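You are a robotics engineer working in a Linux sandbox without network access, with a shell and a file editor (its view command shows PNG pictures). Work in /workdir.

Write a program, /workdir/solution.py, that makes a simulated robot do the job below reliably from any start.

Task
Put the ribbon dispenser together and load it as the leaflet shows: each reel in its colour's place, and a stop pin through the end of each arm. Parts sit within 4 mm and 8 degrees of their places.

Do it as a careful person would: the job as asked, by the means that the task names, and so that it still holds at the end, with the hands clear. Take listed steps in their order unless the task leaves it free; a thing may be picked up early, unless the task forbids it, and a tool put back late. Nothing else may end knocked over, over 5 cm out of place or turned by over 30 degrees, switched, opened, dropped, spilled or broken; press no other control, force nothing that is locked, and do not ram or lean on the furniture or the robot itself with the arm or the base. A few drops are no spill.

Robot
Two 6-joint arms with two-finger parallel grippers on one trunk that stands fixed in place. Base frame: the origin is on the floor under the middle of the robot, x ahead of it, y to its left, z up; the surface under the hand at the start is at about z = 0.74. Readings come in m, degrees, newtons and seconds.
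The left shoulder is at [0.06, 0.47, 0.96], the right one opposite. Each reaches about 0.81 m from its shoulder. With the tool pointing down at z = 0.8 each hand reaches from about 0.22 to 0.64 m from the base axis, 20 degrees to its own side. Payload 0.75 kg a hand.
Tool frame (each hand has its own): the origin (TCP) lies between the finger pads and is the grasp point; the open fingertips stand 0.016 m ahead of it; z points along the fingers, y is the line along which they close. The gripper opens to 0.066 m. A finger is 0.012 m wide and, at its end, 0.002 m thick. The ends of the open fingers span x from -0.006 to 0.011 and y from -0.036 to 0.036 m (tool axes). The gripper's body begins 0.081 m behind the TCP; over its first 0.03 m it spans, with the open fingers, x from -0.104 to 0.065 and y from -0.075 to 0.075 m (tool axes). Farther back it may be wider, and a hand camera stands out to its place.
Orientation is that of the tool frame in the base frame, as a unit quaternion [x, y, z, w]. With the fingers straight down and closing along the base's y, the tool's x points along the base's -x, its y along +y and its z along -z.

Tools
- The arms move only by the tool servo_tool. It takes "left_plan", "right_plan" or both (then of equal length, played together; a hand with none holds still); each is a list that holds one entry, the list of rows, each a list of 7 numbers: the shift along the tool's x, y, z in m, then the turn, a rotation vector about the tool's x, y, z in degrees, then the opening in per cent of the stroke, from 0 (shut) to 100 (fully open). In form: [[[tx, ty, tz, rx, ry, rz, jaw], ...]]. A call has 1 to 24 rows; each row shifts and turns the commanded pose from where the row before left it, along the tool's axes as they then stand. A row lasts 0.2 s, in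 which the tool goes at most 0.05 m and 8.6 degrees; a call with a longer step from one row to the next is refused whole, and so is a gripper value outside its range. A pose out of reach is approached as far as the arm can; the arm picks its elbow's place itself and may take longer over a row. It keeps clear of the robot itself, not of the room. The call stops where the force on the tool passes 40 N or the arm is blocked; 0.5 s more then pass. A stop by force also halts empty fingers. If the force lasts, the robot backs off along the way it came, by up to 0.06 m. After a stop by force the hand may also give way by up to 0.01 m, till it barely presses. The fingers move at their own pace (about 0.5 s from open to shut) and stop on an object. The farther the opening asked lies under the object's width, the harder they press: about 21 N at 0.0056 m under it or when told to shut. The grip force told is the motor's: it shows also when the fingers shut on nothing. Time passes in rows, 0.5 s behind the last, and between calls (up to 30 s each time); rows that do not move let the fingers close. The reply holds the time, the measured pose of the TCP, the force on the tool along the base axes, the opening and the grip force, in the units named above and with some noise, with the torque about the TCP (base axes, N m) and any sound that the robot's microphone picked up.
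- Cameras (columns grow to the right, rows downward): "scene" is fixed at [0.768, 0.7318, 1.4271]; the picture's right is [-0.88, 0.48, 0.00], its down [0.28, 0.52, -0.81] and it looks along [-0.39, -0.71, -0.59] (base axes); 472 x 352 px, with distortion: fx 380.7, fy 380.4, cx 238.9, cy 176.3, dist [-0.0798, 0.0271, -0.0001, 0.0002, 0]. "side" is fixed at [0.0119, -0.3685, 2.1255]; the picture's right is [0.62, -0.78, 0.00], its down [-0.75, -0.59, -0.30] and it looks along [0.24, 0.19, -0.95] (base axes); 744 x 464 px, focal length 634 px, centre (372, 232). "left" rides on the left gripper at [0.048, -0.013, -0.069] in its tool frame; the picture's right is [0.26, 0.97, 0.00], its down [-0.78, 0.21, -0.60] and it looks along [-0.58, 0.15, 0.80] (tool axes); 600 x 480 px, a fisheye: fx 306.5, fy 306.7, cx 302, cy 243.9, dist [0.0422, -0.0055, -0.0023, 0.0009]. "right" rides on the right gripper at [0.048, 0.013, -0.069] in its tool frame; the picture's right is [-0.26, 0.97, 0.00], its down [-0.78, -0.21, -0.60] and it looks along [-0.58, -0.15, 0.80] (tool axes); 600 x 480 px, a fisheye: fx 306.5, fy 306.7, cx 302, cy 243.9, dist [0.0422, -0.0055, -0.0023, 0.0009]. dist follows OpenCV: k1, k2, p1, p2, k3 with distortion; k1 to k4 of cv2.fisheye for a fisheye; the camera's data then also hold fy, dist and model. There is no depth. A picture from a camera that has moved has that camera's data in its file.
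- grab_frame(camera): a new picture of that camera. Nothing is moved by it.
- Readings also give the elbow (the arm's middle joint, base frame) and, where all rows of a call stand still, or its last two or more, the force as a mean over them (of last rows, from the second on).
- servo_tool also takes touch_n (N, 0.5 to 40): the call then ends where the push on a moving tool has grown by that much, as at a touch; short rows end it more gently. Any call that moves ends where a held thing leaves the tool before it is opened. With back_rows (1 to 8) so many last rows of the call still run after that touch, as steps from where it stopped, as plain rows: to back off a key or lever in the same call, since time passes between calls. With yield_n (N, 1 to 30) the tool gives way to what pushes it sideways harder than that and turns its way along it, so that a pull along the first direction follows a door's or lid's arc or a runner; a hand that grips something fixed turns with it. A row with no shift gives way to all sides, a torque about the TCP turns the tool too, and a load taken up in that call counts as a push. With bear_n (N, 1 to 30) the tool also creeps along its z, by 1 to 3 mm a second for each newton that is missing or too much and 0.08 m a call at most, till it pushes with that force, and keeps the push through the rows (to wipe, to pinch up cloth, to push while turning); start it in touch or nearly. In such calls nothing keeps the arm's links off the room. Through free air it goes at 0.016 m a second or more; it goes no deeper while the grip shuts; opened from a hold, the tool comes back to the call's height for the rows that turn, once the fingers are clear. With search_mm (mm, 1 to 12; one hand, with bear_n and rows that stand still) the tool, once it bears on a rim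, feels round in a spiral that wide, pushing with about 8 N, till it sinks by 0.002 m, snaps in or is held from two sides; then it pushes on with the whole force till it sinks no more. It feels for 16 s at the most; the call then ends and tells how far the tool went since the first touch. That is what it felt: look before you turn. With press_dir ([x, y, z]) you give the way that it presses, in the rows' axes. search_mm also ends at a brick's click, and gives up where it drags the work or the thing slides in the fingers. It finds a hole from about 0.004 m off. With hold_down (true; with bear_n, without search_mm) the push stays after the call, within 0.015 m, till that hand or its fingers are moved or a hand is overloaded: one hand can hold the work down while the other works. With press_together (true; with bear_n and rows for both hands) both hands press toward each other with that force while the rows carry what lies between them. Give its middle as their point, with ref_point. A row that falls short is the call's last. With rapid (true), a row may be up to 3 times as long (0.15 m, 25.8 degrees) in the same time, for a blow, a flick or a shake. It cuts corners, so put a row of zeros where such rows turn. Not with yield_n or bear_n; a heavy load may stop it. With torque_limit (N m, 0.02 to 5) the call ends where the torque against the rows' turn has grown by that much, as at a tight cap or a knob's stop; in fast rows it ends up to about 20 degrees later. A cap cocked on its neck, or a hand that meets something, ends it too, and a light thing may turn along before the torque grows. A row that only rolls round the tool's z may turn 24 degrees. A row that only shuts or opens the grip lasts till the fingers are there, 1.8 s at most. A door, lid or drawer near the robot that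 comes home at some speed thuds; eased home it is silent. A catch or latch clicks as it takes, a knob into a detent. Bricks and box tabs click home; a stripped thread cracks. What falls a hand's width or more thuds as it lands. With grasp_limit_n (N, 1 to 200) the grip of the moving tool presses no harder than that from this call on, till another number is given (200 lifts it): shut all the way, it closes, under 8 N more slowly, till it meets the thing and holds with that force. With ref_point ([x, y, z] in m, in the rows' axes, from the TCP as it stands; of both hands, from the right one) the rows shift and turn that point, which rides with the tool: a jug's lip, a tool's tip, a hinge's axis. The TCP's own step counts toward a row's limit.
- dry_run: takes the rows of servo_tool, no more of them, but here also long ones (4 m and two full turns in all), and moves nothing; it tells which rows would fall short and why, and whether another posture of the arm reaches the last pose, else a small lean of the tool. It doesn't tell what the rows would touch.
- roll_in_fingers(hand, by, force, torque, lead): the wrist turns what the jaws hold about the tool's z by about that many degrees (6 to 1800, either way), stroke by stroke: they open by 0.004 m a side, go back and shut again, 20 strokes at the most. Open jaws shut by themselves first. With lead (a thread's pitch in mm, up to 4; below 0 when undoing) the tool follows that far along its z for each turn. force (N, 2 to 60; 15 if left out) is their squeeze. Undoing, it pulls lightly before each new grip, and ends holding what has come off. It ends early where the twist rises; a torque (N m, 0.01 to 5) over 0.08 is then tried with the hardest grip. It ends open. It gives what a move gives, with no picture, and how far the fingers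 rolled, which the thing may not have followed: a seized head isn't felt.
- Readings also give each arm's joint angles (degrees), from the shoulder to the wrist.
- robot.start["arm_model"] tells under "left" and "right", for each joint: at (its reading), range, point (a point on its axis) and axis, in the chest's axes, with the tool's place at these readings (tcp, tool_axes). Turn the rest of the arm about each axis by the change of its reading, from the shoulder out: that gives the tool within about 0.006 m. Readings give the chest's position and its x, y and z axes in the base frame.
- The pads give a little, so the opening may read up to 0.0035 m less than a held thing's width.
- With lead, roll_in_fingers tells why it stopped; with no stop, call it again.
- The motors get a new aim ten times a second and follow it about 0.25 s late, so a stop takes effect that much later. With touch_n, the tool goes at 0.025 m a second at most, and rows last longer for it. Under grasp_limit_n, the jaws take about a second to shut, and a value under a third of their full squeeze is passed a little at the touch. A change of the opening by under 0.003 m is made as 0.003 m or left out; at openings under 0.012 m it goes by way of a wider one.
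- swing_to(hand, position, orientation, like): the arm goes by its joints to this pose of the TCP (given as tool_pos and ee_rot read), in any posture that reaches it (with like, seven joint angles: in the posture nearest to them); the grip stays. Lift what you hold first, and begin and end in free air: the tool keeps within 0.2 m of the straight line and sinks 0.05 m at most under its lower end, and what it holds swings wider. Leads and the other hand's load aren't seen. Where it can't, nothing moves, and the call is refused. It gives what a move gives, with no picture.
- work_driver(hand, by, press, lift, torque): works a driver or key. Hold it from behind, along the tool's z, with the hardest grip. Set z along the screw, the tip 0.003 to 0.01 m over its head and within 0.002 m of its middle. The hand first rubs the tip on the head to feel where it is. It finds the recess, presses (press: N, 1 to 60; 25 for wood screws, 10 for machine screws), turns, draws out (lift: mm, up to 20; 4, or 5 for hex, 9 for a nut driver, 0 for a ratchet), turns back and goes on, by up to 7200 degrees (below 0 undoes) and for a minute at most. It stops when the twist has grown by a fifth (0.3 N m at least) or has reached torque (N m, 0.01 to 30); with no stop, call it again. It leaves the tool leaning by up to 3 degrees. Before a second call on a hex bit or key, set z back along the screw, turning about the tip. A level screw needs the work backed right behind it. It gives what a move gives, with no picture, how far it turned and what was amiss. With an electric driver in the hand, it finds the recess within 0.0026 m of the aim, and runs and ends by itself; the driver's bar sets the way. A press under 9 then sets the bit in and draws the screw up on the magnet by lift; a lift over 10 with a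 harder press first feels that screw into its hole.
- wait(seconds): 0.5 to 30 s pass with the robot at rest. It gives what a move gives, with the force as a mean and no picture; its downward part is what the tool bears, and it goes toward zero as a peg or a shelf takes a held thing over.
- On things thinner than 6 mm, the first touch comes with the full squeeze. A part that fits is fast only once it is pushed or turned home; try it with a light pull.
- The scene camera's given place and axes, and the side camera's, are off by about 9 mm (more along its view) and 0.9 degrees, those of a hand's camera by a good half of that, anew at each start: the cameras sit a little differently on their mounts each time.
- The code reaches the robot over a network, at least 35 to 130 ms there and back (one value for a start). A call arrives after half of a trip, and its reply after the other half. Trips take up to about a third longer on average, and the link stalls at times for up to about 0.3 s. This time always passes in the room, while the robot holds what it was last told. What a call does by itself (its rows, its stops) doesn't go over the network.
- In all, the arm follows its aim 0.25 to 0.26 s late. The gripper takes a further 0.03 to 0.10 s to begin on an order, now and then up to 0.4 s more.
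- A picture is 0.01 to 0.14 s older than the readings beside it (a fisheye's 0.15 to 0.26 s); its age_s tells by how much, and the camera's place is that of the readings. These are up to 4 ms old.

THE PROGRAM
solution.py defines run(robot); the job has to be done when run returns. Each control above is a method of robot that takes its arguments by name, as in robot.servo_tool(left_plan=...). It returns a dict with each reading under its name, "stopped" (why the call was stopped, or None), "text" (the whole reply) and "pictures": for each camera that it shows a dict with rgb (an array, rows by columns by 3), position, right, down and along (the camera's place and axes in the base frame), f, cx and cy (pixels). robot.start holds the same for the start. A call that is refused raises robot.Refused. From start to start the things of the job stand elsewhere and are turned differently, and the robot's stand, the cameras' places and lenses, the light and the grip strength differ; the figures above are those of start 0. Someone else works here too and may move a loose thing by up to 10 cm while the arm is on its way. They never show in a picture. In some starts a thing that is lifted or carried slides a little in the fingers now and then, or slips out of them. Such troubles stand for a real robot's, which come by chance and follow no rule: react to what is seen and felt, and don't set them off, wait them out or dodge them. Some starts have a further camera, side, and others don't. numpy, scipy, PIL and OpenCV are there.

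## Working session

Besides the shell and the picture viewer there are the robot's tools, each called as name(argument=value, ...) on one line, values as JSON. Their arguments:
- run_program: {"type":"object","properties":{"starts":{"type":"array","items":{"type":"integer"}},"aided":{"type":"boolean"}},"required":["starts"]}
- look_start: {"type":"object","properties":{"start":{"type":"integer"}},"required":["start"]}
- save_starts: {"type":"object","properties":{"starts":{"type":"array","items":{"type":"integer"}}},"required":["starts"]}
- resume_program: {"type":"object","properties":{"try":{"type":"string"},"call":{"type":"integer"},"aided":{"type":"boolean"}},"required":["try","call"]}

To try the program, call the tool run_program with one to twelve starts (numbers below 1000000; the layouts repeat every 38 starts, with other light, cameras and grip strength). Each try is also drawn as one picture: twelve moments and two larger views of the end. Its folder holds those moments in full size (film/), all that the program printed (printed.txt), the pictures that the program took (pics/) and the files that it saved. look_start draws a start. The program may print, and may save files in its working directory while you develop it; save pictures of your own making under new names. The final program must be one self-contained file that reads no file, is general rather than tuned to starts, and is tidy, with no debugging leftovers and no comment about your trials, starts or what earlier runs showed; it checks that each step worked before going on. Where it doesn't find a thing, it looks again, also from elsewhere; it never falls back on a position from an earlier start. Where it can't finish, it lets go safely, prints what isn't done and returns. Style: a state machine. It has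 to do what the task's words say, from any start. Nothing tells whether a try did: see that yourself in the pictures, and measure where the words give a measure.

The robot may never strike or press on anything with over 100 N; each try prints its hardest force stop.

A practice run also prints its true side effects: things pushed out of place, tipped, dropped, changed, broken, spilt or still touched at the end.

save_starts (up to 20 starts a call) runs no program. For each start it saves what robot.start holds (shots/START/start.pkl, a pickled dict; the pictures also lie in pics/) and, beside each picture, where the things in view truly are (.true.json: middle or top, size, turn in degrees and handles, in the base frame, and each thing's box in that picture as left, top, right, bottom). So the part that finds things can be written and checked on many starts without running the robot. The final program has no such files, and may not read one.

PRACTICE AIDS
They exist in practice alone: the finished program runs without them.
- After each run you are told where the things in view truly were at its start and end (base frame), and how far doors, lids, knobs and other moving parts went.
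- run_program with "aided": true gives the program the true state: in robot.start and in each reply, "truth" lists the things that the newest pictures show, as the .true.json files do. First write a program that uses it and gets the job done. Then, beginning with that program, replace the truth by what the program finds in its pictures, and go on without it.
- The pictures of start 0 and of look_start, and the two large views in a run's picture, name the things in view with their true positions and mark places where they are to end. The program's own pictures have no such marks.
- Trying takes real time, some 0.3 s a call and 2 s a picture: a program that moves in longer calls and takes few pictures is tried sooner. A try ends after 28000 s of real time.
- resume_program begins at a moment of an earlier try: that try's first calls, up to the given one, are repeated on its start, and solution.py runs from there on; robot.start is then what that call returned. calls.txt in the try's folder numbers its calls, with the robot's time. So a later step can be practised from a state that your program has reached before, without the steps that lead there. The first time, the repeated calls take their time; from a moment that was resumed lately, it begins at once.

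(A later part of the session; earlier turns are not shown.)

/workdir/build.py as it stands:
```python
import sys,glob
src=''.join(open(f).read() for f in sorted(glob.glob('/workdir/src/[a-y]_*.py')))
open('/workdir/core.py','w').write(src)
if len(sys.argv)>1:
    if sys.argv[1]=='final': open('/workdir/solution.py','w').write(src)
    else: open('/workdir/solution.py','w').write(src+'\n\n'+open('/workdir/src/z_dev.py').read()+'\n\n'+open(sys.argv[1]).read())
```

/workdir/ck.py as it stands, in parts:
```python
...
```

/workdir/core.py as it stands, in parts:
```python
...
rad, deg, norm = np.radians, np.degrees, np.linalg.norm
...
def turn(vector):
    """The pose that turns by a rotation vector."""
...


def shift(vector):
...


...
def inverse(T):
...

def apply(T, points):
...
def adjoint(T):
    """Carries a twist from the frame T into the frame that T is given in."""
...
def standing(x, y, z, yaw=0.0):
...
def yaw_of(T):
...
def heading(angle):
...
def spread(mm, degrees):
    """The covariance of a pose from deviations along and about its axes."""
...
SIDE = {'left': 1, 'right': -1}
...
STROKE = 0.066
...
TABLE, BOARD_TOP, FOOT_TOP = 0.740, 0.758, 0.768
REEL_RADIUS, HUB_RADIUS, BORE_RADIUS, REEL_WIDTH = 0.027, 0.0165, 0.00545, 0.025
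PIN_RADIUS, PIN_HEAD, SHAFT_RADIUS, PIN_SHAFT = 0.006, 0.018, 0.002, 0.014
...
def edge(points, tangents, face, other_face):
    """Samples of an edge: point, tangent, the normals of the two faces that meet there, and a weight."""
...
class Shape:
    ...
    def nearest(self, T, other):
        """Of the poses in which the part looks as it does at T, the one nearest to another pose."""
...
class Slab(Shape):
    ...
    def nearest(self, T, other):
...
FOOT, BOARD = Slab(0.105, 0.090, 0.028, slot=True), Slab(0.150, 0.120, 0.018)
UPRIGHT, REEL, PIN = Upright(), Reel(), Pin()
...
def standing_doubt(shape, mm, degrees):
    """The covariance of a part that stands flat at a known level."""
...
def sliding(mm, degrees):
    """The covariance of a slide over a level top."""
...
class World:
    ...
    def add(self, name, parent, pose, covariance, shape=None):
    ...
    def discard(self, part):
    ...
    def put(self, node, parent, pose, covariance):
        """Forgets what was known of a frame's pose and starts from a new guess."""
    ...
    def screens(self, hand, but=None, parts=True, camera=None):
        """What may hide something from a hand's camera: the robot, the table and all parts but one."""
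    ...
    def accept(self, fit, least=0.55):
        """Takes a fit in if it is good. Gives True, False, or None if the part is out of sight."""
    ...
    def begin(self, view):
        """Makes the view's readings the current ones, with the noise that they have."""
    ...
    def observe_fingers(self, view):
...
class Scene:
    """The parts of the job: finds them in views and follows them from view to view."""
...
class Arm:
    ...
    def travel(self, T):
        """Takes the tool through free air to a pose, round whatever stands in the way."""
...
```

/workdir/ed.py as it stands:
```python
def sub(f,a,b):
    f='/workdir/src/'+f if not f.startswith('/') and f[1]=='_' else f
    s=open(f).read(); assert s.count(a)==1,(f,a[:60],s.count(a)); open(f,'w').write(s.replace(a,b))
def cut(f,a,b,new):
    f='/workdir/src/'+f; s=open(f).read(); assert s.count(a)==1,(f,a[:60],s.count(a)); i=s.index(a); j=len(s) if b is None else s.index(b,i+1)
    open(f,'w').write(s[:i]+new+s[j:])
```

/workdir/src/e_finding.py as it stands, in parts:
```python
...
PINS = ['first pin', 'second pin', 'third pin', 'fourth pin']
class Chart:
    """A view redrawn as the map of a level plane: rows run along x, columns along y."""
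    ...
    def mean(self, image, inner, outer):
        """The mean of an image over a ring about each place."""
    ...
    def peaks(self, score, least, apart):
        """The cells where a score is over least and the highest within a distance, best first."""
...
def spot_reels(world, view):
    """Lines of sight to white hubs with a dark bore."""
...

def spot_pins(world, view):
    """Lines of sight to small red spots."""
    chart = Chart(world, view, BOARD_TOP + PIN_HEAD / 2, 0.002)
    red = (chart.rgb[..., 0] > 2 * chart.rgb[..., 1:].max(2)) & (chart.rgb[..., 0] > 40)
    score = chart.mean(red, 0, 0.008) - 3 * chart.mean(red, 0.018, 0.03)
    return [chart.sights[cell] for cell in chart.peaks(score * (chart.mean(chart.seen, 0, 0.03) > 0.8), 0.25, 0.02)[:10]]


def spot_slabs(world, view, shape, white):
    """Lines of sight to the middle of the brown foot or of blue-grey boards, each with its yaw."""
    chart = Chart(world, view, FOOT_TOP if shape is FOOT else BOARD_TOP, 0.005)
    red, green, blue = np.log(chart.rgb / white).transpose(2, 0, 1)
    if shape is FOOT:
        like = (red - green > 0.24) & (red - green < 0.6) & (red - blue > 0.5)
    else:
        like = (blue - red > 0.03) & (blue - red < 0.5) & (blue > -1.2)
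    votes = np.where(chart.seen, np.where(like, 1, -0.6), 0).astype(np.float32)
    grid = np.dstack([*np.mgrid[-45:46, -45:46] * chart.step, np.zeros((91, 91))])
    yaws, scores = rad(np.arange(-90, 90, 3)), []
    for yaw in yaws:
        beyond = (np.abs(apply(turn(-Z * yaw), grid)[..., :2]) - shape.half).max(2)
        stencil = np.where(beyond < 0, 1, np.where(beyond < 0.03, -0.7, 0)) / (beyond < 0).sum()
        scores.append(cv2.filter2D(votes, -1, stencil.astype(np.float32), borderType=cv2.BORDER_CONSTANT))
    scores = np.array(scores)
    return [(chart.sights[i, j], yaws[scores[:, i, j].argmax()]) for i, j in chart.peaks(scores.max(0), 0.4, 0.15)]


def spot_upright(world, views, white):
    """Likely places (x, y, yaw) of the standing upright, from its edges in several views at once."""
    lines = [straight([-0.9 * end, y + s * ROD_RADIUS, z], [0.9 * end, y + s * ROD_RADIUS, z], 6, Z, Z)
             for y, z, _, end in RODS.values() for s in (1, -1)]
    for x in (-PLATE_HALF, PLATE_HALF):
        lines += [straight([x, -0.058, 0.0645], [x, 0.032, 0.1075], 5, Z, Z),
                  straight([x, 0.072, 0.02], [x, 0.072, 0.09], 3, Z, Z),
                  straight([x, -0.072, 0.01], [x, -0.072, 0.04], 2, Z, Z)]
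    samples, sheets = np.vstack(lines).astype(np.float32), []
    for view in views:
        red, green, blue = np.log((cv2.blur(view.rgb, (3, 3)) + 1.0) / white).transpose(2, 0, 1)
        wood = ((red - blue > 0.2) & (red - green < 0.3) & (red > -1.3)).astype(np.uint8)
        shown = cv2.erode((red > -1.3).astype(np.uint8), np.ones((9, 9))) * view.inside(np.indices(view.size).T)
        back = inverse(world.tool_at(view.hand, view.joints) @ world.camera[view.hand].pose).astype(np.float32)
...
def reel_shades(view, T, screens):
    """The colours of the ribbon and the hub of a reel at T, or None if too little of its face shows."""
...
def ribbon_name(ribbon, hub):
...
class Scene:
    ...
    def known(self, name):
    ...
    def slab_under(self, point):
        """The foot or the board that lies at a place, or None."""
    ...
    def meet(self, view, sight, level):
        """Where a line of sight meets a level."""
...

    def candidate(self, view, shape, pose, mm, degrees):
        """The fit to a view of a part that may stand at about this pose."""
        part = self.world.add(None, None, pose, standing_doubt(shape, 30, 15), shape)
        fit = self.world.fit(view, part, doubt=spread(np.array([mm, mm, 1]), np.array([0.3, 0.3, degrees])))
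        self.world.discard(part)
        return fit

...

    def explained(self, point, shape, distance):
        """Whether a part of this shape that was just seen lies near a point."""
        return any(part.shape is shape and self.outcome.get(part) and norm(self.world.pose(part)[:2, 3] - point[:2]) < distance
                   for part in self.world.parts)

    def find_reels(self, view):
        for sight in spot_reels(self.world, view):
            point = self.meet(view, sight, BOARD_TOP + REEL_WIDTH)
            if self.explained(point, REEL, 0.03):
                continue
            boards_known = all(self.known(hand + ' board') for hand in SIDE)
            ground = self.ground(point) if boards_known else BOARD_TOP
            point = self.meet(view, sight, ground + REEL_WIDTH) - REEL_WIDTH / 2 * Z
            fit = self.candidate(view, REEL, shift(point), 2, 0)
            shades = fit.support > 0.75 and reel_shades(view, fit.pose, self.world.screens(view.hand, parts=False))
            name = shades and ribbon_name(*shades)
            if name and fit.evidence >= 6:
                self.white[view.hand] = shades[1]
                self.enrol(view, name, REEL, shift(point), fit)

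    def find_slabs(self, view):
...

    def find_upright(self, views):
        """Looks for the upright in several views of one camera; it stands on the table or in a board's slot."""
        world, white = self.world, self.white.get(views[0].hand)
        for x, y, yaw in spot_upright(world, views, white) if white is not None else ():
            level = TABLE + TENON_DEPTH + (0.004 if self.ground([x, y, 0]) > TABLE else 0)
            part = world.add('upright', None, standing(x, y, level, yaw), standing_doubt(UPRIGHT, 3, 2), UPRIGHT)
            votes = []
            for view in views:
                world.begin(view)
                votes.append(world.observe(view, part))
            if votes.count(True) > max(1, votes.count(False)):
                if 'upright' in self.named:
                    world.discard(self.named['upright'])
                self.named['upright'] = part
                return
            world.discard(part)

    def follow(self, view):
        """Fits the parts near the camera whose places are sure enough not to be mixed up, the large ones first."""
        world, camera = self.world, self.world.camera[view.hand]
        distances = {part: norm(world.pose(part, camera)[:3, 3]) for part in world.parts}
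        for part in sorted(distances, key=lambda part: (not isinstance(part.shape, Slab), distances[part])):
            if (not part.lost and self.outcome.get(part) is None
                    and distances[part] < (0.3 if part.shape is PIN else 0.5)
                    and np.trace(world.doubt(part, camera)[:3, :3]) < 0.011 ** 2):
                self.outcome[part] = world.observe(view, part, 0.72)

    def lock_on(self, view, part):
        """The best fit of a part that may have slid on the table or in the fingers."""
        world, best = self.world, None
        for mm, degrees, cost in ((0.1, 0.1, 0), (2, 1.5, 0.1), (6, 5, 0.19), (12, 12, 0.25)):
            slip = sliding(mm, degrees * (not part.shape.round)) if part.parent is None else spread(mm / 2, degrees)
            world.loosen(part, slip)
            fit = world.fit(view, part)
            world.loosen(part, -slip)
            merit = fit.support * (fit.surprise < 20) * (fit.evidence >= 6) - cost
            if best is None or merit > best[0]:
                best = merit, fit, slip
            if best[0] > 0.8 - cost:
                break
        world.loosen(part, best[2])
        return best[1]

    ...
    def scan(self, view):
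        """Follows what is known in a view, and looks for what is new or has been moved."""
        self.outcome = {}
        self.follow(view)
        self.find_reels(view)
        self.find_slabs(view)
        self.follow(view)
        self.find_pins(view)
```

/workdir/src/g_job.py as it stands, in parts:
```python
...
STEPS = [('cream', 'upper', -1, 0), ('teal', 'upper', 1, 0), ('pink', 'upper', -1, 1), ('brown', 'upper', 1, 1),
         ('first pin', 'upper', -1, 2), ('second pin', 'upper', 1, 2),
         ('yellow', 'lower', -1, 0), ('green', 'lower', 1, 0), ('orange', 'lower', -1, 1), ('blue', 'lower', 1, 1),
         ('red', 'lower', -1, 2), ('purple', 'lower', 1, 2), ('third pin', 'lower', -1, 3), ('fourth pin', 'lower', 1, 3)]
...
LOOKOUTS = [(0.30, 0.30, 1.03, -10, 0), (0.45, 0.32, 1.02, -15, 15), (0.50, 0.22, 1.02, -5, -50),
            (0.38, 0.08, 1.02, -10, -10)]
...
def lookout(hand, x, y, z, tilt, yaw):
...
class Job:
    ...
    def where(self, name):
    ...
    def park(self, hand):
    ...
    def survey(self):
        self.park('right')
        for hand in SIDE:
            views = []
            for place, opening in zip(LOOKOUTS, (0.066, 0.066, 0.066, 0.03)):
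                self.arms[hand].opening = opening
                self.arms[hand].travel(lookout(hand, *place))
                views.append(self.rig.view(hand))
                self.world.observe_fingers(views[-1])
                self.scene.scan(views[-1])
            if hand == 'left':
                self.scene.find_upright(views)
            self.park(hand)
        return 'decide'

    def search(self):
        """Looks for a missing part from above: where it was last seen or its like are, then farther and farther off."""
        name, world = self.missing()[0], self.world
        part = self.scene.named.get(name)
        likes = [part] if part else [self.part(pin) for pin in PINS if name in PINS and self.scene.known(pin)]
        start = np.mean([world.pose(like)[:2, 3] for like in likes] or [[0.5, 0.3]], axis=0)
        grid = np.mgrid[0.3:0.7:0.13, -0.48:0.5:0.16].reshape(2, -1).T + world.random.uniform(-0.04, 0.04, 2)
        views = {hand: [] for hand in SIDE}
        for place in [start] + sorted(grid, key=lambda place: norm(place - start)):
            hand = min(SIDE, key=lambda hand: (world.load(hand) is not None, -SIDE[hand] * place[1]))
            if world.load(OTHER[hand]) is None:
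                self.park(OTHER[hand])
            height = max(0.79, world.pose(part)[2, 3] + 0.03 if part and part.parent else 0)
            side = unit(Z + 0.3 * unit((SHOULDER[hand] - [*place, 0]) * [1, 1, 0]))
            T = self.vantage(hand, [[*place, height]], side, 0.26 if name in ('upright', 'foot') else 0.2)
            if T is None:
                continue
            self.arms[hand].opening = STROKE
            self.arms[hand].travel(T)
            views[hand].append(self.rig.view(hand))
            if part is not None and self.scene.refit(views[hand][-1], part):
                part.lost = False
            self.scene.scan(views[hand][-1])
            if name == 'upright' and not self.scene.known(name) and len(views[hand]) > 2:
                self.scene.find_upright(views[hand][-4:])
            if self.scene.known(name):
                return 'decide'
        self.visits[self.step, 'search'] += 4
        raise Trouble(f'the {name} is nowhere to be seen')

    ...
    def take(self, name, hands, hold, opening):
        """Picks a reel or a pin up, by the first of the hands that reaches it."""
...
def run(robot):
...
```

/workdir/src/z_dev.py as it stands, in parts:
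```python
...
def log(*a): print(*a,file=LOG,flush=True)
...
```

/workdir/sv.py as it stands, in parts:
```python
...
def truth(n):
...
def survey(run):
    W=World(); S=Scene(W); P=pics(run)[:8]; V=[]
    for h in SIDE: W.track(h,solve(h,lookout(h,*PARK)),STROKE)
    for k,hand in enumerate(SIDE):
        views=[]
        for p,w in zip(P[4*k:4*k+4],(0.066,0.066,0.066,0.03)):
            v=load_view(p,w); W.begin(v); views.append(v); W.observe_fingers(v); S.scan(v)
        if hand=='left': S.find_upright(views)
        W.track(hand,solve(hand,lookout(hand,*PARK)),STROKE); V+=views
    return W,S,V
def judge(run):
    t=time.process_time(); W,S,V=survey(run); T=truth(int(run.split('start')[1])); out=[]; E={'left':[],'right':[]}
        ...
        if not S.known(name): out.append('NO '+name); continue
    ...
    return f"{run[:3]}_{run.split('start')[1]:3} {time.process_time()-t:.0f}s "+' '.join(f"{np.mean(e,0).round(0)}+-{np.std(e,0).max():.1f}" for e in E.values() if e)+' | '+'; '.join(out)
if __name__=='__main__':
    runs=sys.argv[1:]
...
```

View /workdir/v/a.png

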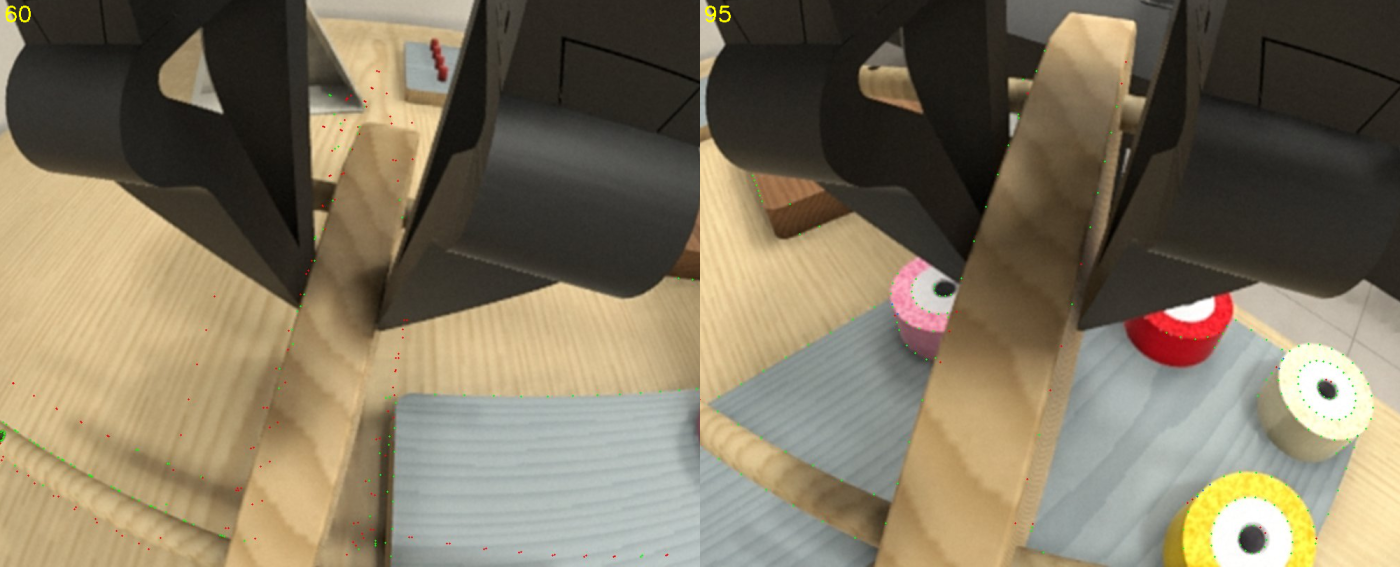

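```bash
cd /workdir; cp -r src /tmp/src_038; cat > e_tmp.py <<'E'
from ed import *
F='e_finding.py'
cut(F,"def spot_pins(","def spot_upright(",'''def spot_pins(world, view):
    """Lines of sight to small red spots."""
    chart = Chart(world, view, BOARD_TOP + PIN_HEAD / 2, 0.002)
    red = (chart.rgb[..., 0] > 2 * chart.rgb[..., 1:].max(2)) & (chart.rgb[..., 0] > 40)
    score = chart.mean(red, 0, 0.008) - 3 * chart.mean(red, 0.018, 0.03)
    return [chart.sights[cell] for cell in chart.peaks(score * (chart.mean(chart.seen, 0, 0.03) > 0.8), 0.25, 0.02)[:10]]


def match_slab(chart, votes, shape, least):
    """The cells and yaws at which a slab's outline best parts the votes for its colour from those against."""
    grid = np.dstack([*np.mgrid[-45:46, -45:46] * chart.step, np.zeros((91, 91))])
    yaws, scores = rad(np.arange(-90, 90, 2)), []
    for yaw in yaws:
        beyond = (np.abs(apply(turn(-Z * yaw), grid)[..., :2]) - shape.half).max(2)
        inside, around = beyond < 0, (beyond >= 0) & (beyond < 0.025)
        stencil = (0.65 * inside / inside.sum() - 0.35 * around / around.sum()).astype(np.float32)
        scores.append(cv2.filter2D(votes.astype(np.float32), -1, stencil, borderType=cv2.BORDER_CONSTANT))
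    scores = np.array(scores)
    return [((i, j), yaws[scores[:, i, j].argmax()]) for i, j in chart.peaks(scores.max(0), least, 0.15)]


def spot_foot(world, view, white):
    """Lines of sight to the middle of the brown foot, each with its yaw."""
    chart = Chart(world, view, FOOT_TOP, 0.005)
    red, green, blue = np.log(chart.rgb / white).transpose(2, 0, 1)
    brown = (red - green > 0.24) & (red - green < 0.6) & (red - blue > 0.5)
    return [(chart.sights[cell], yaw) for cell, yaw in match_slab(chart, chart.seen * np.where(brown, 1, -0.6), FOOT, 0.3)]


def spot_boards(world, views, whites):
    """Poses of the blue-grey boards on the yellowish table, from several views at once."""
    votes, count = 0.0, 0.01
    for view in views:
        world.begin(view)
        chart = Chart(world, view, BOARD_TOP, 0.005)
        red, _, blue = np.log(chart.rgb / whites.get(view.hand, 255)).transpose(2, 0, 1)
        seen = chart.seen & (blue > -1.5)
        votes, count = votes + seen * np.clip((blue - red + 0.06) / 0.12, -1, 1), count + seen
    return [standing(*(chart.ORIGIN + chart.step * np.array(cell)), BOARD_TOP, yaw)
            for cell, yaw in match_slab(chart, votes / count, BOARD, 0.55)]


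''')
cut(F,"    def candidate(self","    def explained(",'''    def candidate(self, view, shape, pose, doubt, flat=True):
        """The fit to a view of a part that may be at about this pose, flat on the ground or not."""
        prior = standing_doubt(shape, 30, 15) if flat else spread(20, np.array([15, 15, 0.1]))
        part = self.world.add(None, None, pose, prior, shape)
        fit = self.world.fit(view, part, doubt=doubt)
        fit.origin = shape, pose, prior
        self.world.discard(part)
        return fit

    def enrol(self, view, name, fit):
        """Takes a candidate for the known part of its name or, if that can't be there, as its new place."""
        world, part, (shape, pose, prior) = self.world, self.named.get(name), fit.origin
        if part is None:
            part = self.named[name] = world.add(name, None, pose, prior, shape)
        elif not part.lost and (part.parent is not None or world.accept(world.fit(view, part, guess=fit.pose))):
            self.outcome[part] = True
            return
        world.put(part, None, shape.nearest(pose, part.pose), prior)
        self.outcome[part] = world.accept(world.fit(view, part, guess=fit.pose), 0.4)
        part.lost = not self.outcome[part]

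''')
cut(F,"    def find_reels(self, view):","    def find_upright(",'''    def name_reel(self, view, T):
        """The name of a reel at T in the camera's frame, if it has one, and the colour of its hub."""
        shades = reel_shades(view, T, self.world.screens(view.hand, parts=False))
        return (ribbon_name(*shades), shades[1]) if shades else (None, None)

    def find_reels(self, view):
        """Fits a reel to each hub: flat or, if that fits badly and its colour is missing, leaning from an edge."""
        camera = inverse(self.world.pose(self.world.camera[view.hand]))
        for sight in spot_reels(self.world, view):
            point = self.meet(view, sight, BOARD_TOP + REEL_WIDTH)
            ground = self.ground(point) if all(self.known(hand + ' board') for hand in SIDE) else BOARD_TOP
            pose = shift(self.meet(view, sight, ground + REEL_WIDTH) - REEL_WIDTH / 2 * Z)
            name, _ = self.name_reel(view, camera @ pose)
            if name is None or self.explained(point, REEL, 0.03):
                continue
            fits = [self.candidate(view, REEL, pose, spread(np.array([2, 2, 1]), 0.3))]
            if fits[0].support < 0.75 and not self.known(name):
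                hub = shift(self.meet(view, sight, BOARD_TOP + 0.018))
                tilts = [0 * Z] + [rad(tilt) * heading(k * np.pi / 4) for tilt in (22, 42) for k in range(8)]
                fits += [self.candidate(view, REEL, hub @ turn(tilt) @ shift(-REEL_WIDTH / 2 * Z),
                                        spread(np.array([3, 3, 6]), np.array([7, 7, 0.1])), False) for tilt in tilts]
            merits = [(fit.support - 0.12 * (k > 0)) * (fit.evidence >= 12) for k, fit in enumerate(fits)]
            if max(merits) > 0.66:
                fit = fits[np.argmax(merits)]
                name, white = self.name_reel(view, fit.pose)
                if name is not None:
                    self.white[view.hand] = white
                    self.enrol(view, name, fit)

    def find_foot(self, view):
        if view.hand in self.white and not self.outcome.get(self.named.get('foot')):
            for sight, yaw in spot_foot(self.world, view, self.white[view.hand]):
                pose = standing(*self.meet(view, sight, FOOT_TOP), yaw)
                fit = self.candidate(view, FOOT, pose, spread(np.array([6, 6, 1]), np.array([0.3, 0.3, 2])))
                if fit.support > 0.78 and fit.evidence > 11:
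                    return self.enrol(view, 'foot', fit)

    def find_boards(self, views):
        for pose in spot_boards(self.world, views, self.white):
            name = 'left board' if pose[1, 3] > 0 else 'right board'
            if name not in self.named:
                self.named[name] = self.world.add(name, None, pose, spread(3, 1), BOARD)

    def find_pins(self, view):
        """Looks for the pins that are missing; they stand in the right board."""
        if all(map(self.known, PINS)) or not self.known('right board'):
            return
        for sight in spot_pins(self.world, view):
            point = self.meet(view, sight, BOARD_TOP + PIN_HEAD / 2) - PIN_HEAD / 2 * Z
            taken = any(part.shape in (PIN, REEL) and not part.lost and
                        norm(self.world.pose(part)[:3, 3] - point) < part.shape.radius + 0.005 for part in self.world.parts)
            names = [name for name in PINS if not self.known(name)]
            if names and not taken and self.slab_under(point) is self.part_named('right board'):
                fit = self.candidate(view, PIN, shift(point), spread(np.array([2, 2, 1]), 0.3))
                if fit.support > 0.45 and fit.evidence >= 10:
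                    self.enrol(view, names[0], fit)

'''.replace("self.part_named('right board')","self.named['right board']"))
sub(F,"""        for part in sorted(distances, key=lambda part: (not isinstance(part.shape, Slab), distances[part])):
            if (not part.lost and self.outcome.get(part) is None
""","""        for part in sorted(distances, key=lambda part: (part.shape is not FOOT, distances[part])):
            if (not part.lost and part.shape is not BOARD and self.outcome.get(part) is None
""")
sub(F,"can't be mixed up, the large ones first","can't be mixed up, the large ones first") if False else None
sub(F,"not to be mixed up, the large ones first.","not to be mixed up, the foot first.")
sub(F,"((0.1, 0.1, 0), (2, 1.5, 0.1), (6, 5, 0.19), (12, 12, 0.25))","((0.1, 0.1, 0), (1.5, 1.5, 0.1), (5, 5, 0.18), (13, 12, 0.24))")
sub(F,"""            slip = sliding(mm, degrees * (not part.shape.round)) if part.parent is None else spread(mm / 2, degrees)
""","""            slip = sliding(mm, degrees * (not part.shape.round))
            if part.parent is not None:
                into = adjoint(inverse(part.pose))
                slip = into @ spread(mm * np.array([1, 0.15, 1]), degrees * np.array([0.25, 1, 0.25])) @ into.T
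""")
cut(F,"        self.find_slabs(view)",None,'''        self.find_foot(view)
        self.follow(view)
        self.find_pins(view)

    def review(self, views):
        """Looks in several views at once for those of the boards and the upright that are missing, then for pins."""
        if not all(self.known(hand + ' board') for hand in SIDE):
            self.find_boards(views)
        own = [view for view in views if view.hand == views[0].hand]
        if not self.known('upright') and self.known('left board') and len(own) > 2:
            self.find_upright(own)
        for view in views:
            self.world.begin(view)
            self.find_pins(view)
''')
G='g_job.py'
cut(G,"        self.park('right')\n        for hand in SIDE:\n            views = []","    def search(",'''        self.park('right')
        views = []
        for hand in SIDE:
            for place, opening in zip(LOOKOUTS, (STROKE, STROKE, STROKE, 0.03)):
                self.arms[hand].opening = opening
                self.arms[hand].travel(lookout(hand, *place))
                views.append(self.rig.view(hand))
                self.world.observe_fingers(views[-1])
                self.scene.scan(views[-1])
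            self.park(hand)
        self.scene.review(views)
        self.rig.take(self.rig.reply)
        return 'decide'

''')
sub(G,"""            if name == 'upright' and not self.scene.known(name) and len(views[hand]) > 2:
                self.scene.find_upright(views[hand][-4:])
""","""            self.scene.review(views[hand][-4:])
""")
E
python3 e_tmp.py && python3 build.py && python3 - <<'E'
s=open('sv.py').read()
s=s.replace("        if hand=='left': S.find_upright(views)\n","").replace("    return W,S,V","    S.review(V)\n    return W,S,V")
i=s.index("def judge"); j=s.index("if __name__")
s=s[:i]+'''def compare(W,S,T,names):
    out=[]; rows=[]
    for name in names:
        if not S.known(name): out.append('NO '+name); continue
        part=S.named[name]; P=W.pose(part); key={REEL:'ribbon',PIN:'stop pin',FOOT:'foot',BOARD:'board',UPRIGHT:'upright'}[part.shape]
        c=[x for x in T if key in x['name'] and norm(np.array(x['centre'][:2])-P[:2,3])<(0.15 if key=='board' else 9)]
        if not c: continue
        t0=min(c,key=lambda x:norm(np.array(x['centre'][:2])-P[:2,3])); e=(P[:2,3]-t0['centre'][:2])*1000
        dy=(deg(yaw_of(P))-t0['yaw']+45)%90-45 if not part.shape.round else 0
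        if part.shape is UPRIGHT: dy=(deg(yaw_of(P))-t0['yaw']+180)%360-180
        rows.append((name,part,P,t0,e,dy))
    for name,part,P,t0,e,dy in rows:
        same=[r[4] for r in rows if r[1].shape is REEL and (part.shape is FOOT or r[2][1,3]*P[1,3]>0)]
        e=e-np.median(same,0) if same else e
        if norm(e)>(6 if part.shape in(BOARD,UPRIGHT) else 4) or abs(dy)>2.2: out.append(f'{name} {e.round(0)} {dy:.1f}')
        if part.shape is REEL and (t0['tilt'] or abs(P[2,2])<0.9995): out.append(f"{name} tilt {deg(np.arccos(abs(P[2,2]))):.0f}/{t0['tilt']} z{P[2,3]*1000:.0f}")
    return '; '.join(out)
def judge(run):
    t=time.process_time(); W,S,V=survey(run); T=truth(int(run.split('start')[1]))
    return f"{run[:3]}_{run.split('start')[1]:3} {time.process_time()-t:.0f}s | "+compare(W,S,T,['left board','right board','foot','upright']+[s[0] for s in STEPS])
'''+s[j:]
open('sv.py','w').write(s)
E
export OMP_NUM_THREADS=1 OPENBLAS_NUM_THREADS=1; timeout 570 python3 sv.py
```

```text
035_0   12s | NO fourth pin; orange tilt 3/0 z771
033_1   5s | NO left board; NO upright
034_2   10s | 
035_3   11s | NO fourth pin
035_5   9s | 
034_8   13s | first pin [ 4. -0.] 0.0
034_10  9s | 
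038_20  11s | 
035_30  10s | first pin [5. 2.] 0.0
035_15  14s | 
038_11  18s | NO red
038_12  14s | second pin [ 4. -2.] 0.0
038_13  9s | third pin [1. 4.] 0.0; fourth pin [-1.  4.] 0.0
038_16  10s | 
038_17  12s | NO foot
038_4   15s | 
038_6   12s | 
```

```bash
cd /workdir; cat > t0.py <<'E'
from sv import *
import core
ms=core.match_slab; ims=[]
def ms2(chart,votes,shape,least):
    r=ms(chart,votes,shape,0.2); 
    if shape is BOARD:
        ims.append(cv2.cvtColor(((votes[::-1,::-1]+1)*127).astype(np.uint8),cv2.COLOR_GRAY2BGR))
        print([(c,[ (l) for l in (0.3,0.4,0.5,0.6,0.7,0.8) if any(c==x for x,_ in ms(chart,votes,shape,l))][-1:]) for c,y in r[:4]])
    return ms(chart,votes,shape,least)
core.match_slab=ms2
cand=Scene.candidate
def c2(self,view,shape,*a,**k):
    f=cand(self,view,shape,*a,**k)
    if shape is FOOT: print('foot',view.hand,round(f.support,2),round(f.evidence))
    return f
Scene.candidate=c2
for r in ('033_start1','038_start17','038_start6'):
    W,S,V=survey(r); print(r,S.white,[n for n in S.named])
    ims.append(cv2.resize(V[0].rgb[::-1,::-1,::-1],(180,144)))
cv2.imwrite('v/a.png',cv2.resize(np.vstack([np.hstack(ims[k:k+2]) for k in (0,2,4)]),None,fx=2,fy=2))
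E
python3 t0.py
```

```text
foot left 0.99 24
[((np.int64(56), np.int64(75)), [0.8]), ((np.int64(59), np.int64(202)), [0.5])]
033_start1 {'left': array([237. , 241.5, 236.5]), 'right': array([219., 217., 217.])} ['blue', 'red', 'pink', 'yellow', 'cream', 'foot', 'brown', 'purple', 'teal', 'orange', 'green', 'right board', 'first pin', 'second pin', 'third pin', 'fourth pin']
foot left 0.47 26
foot left 0.78 8
foot right 0.65 8
[((np.int64(56), np.int64(76)), [0.8]), ((np.int64(57), np.int64(200)), [0.7])]
038_start17 {'left': array([236., 234., 233.]), 'right': array([213.5, 197. , 188. ])} ['blue', 'cream', 'red', 'pink', 'yellow', 'brown', 'purple', 'orange', 'teal', 'green', 'right board', 'left board', 'upright', 'first pin', 'second pin', 'third pin', 'fourth pin']
foot left 1.0 22
foot right 1.0 15
[((np.int64(59), np.int64(55)), [0.8]), ((np.int64(58), np.int64(187)), [0.6])]
038_start6 {'left': array([240. , 234. , 233.5]), 'right': array([215.5, 204.5, 204.5])} ['red', 'cream', 'yellow', 'pink', 'foot', 'blue', 'brown', 'purple', 'green', 'orange', 'teal', 'right board', 'left board', 'upright', 'first pin', 'second pin', 'third pin', 'fourth pin']
```

View /workdir/v/a.png

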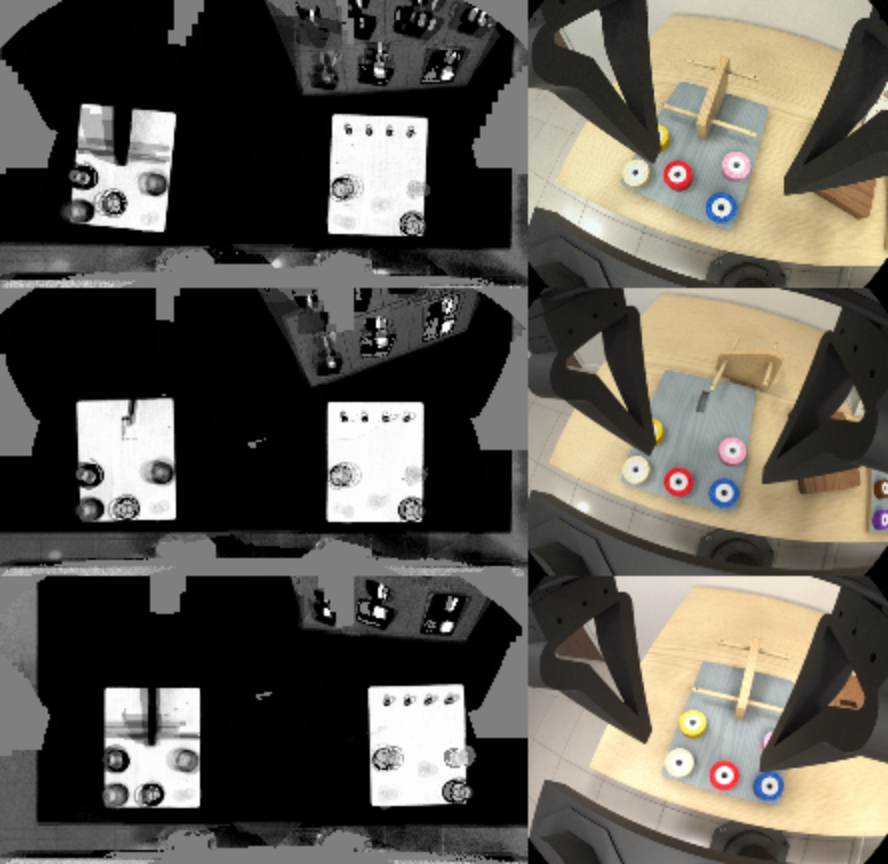

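```bash
cd /workdir; sed -i 's/match_slab(chart, votes \/ count, BOARD, 0.55)/match_slab(chart, votes \/ count, BOARD, 0.3)/' src/e_finding.py; python3 build.py; cat > t0.py <<'E'
from sv import *
import core
ms=core.match_slab; ims=[]
def ms2(chart,votes,shape,least):
    r=ms(chart,votes,shape,least); 
    if shape is FOOT and len(ims)<8:
        im=cv2.cvtColor(((votes+1)*127).astype(np.uint8),cv2.COLOR_GRAY2BGR)
        for (i,j),yaw in r:
            c=apply(turn(Z*yaw),np.array([[1,1,0],[1,-1,0],[-1,-1,0],[-1,1,0]])*np.r_[FOOT.half,0])[:,:2]/0.005+[i,j]
            cv2.polylines(im,[c[:,::-1].round().astype(np.int32)],True,(0,0,255))
        ims.append(np.hstack([im[::-1,::-1][:,70:190],chart.rgb.clip(0,255).astype(np.uint8)[::-1,::-1,::-1][:,70:190]]))
    return r
core.match_slab=ms2
W,S,V=survey('038_start17')
cv2.imwrite('v/a.png',cv2.resize(np.vstack([np.hstack(ims[k:k+2]) for k in (0,2,4,6)]),None,fx=2,fy=2))
E
python3 t0.py
```

```text
(no output)
```

View /workdir/v/a.png

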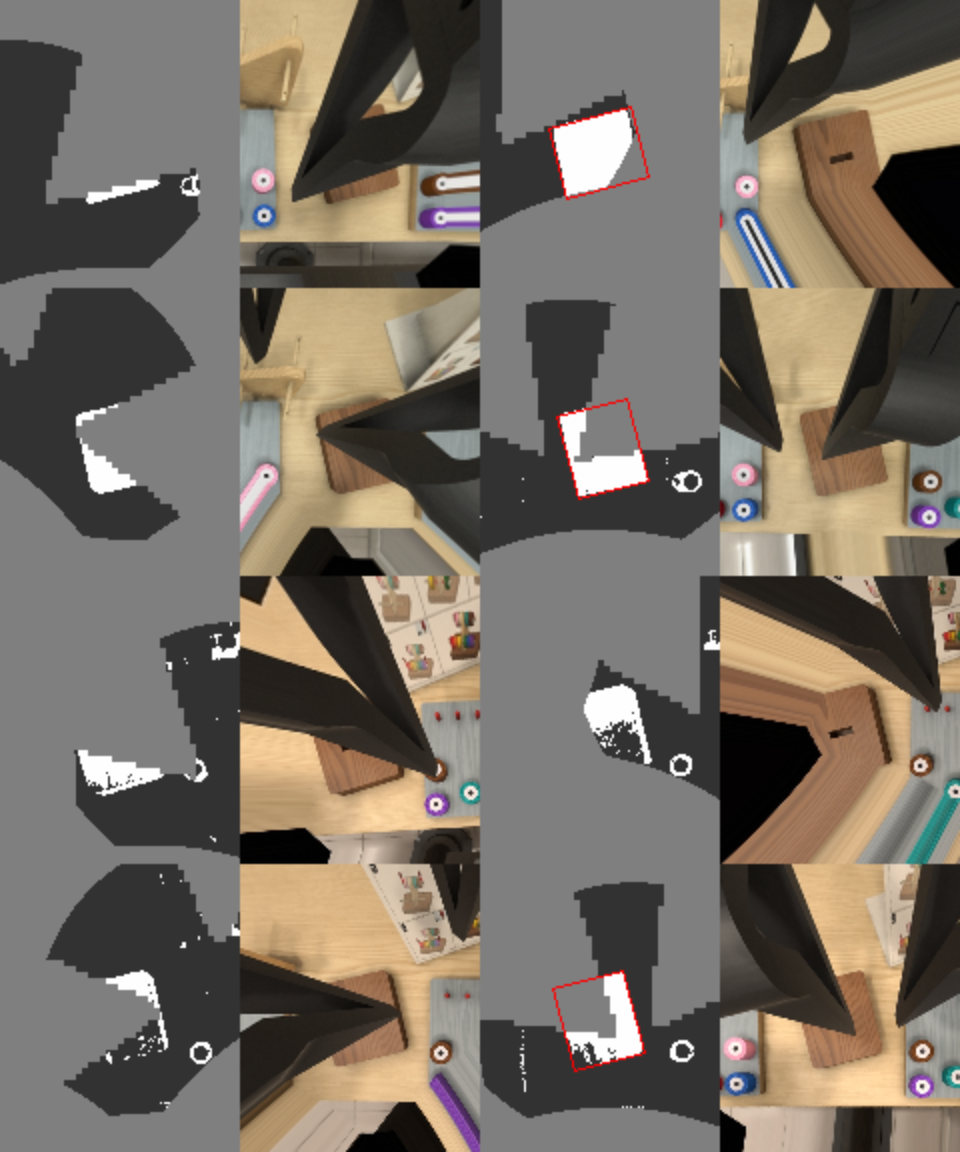

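```bash
cd /workdir && ls && wc -l src/*
```

```text
__pycache__
ba.py
ba16.pkl
base.py
build.py
ck.py
core.py
dbg.py
e_tmp.py
ed.py
exp.py
exp1.py
exp2.py
exp3.py
lg.sh
lined.py
log.txt
mont.py
pics
pinlib.py
runs
sh.py
shots
solution.py
src
st.sh
start0
sv.py
t0.py
t1.py
t10.py
t11.py
t12.py
t13.py
t14.py
t15.py
t16.py
t17.py
t18.py
t19.py
t2.py
t20.py
t21.py
t22.py
t23.py
t24.py
t25.py
t26.py
t3.py
t4.py
t5.py
t6.py
t7.py
t8.py
v
   211 src/a_geometry.py
   186 src/b_shapes.py
   208 src/c_vision.py
   197 src/d_world.py
   332 src/e_finding.py
   343 src/f_motion.py
   698 src/g_job.py
    82 src/z_dev.py
  2257 total
```

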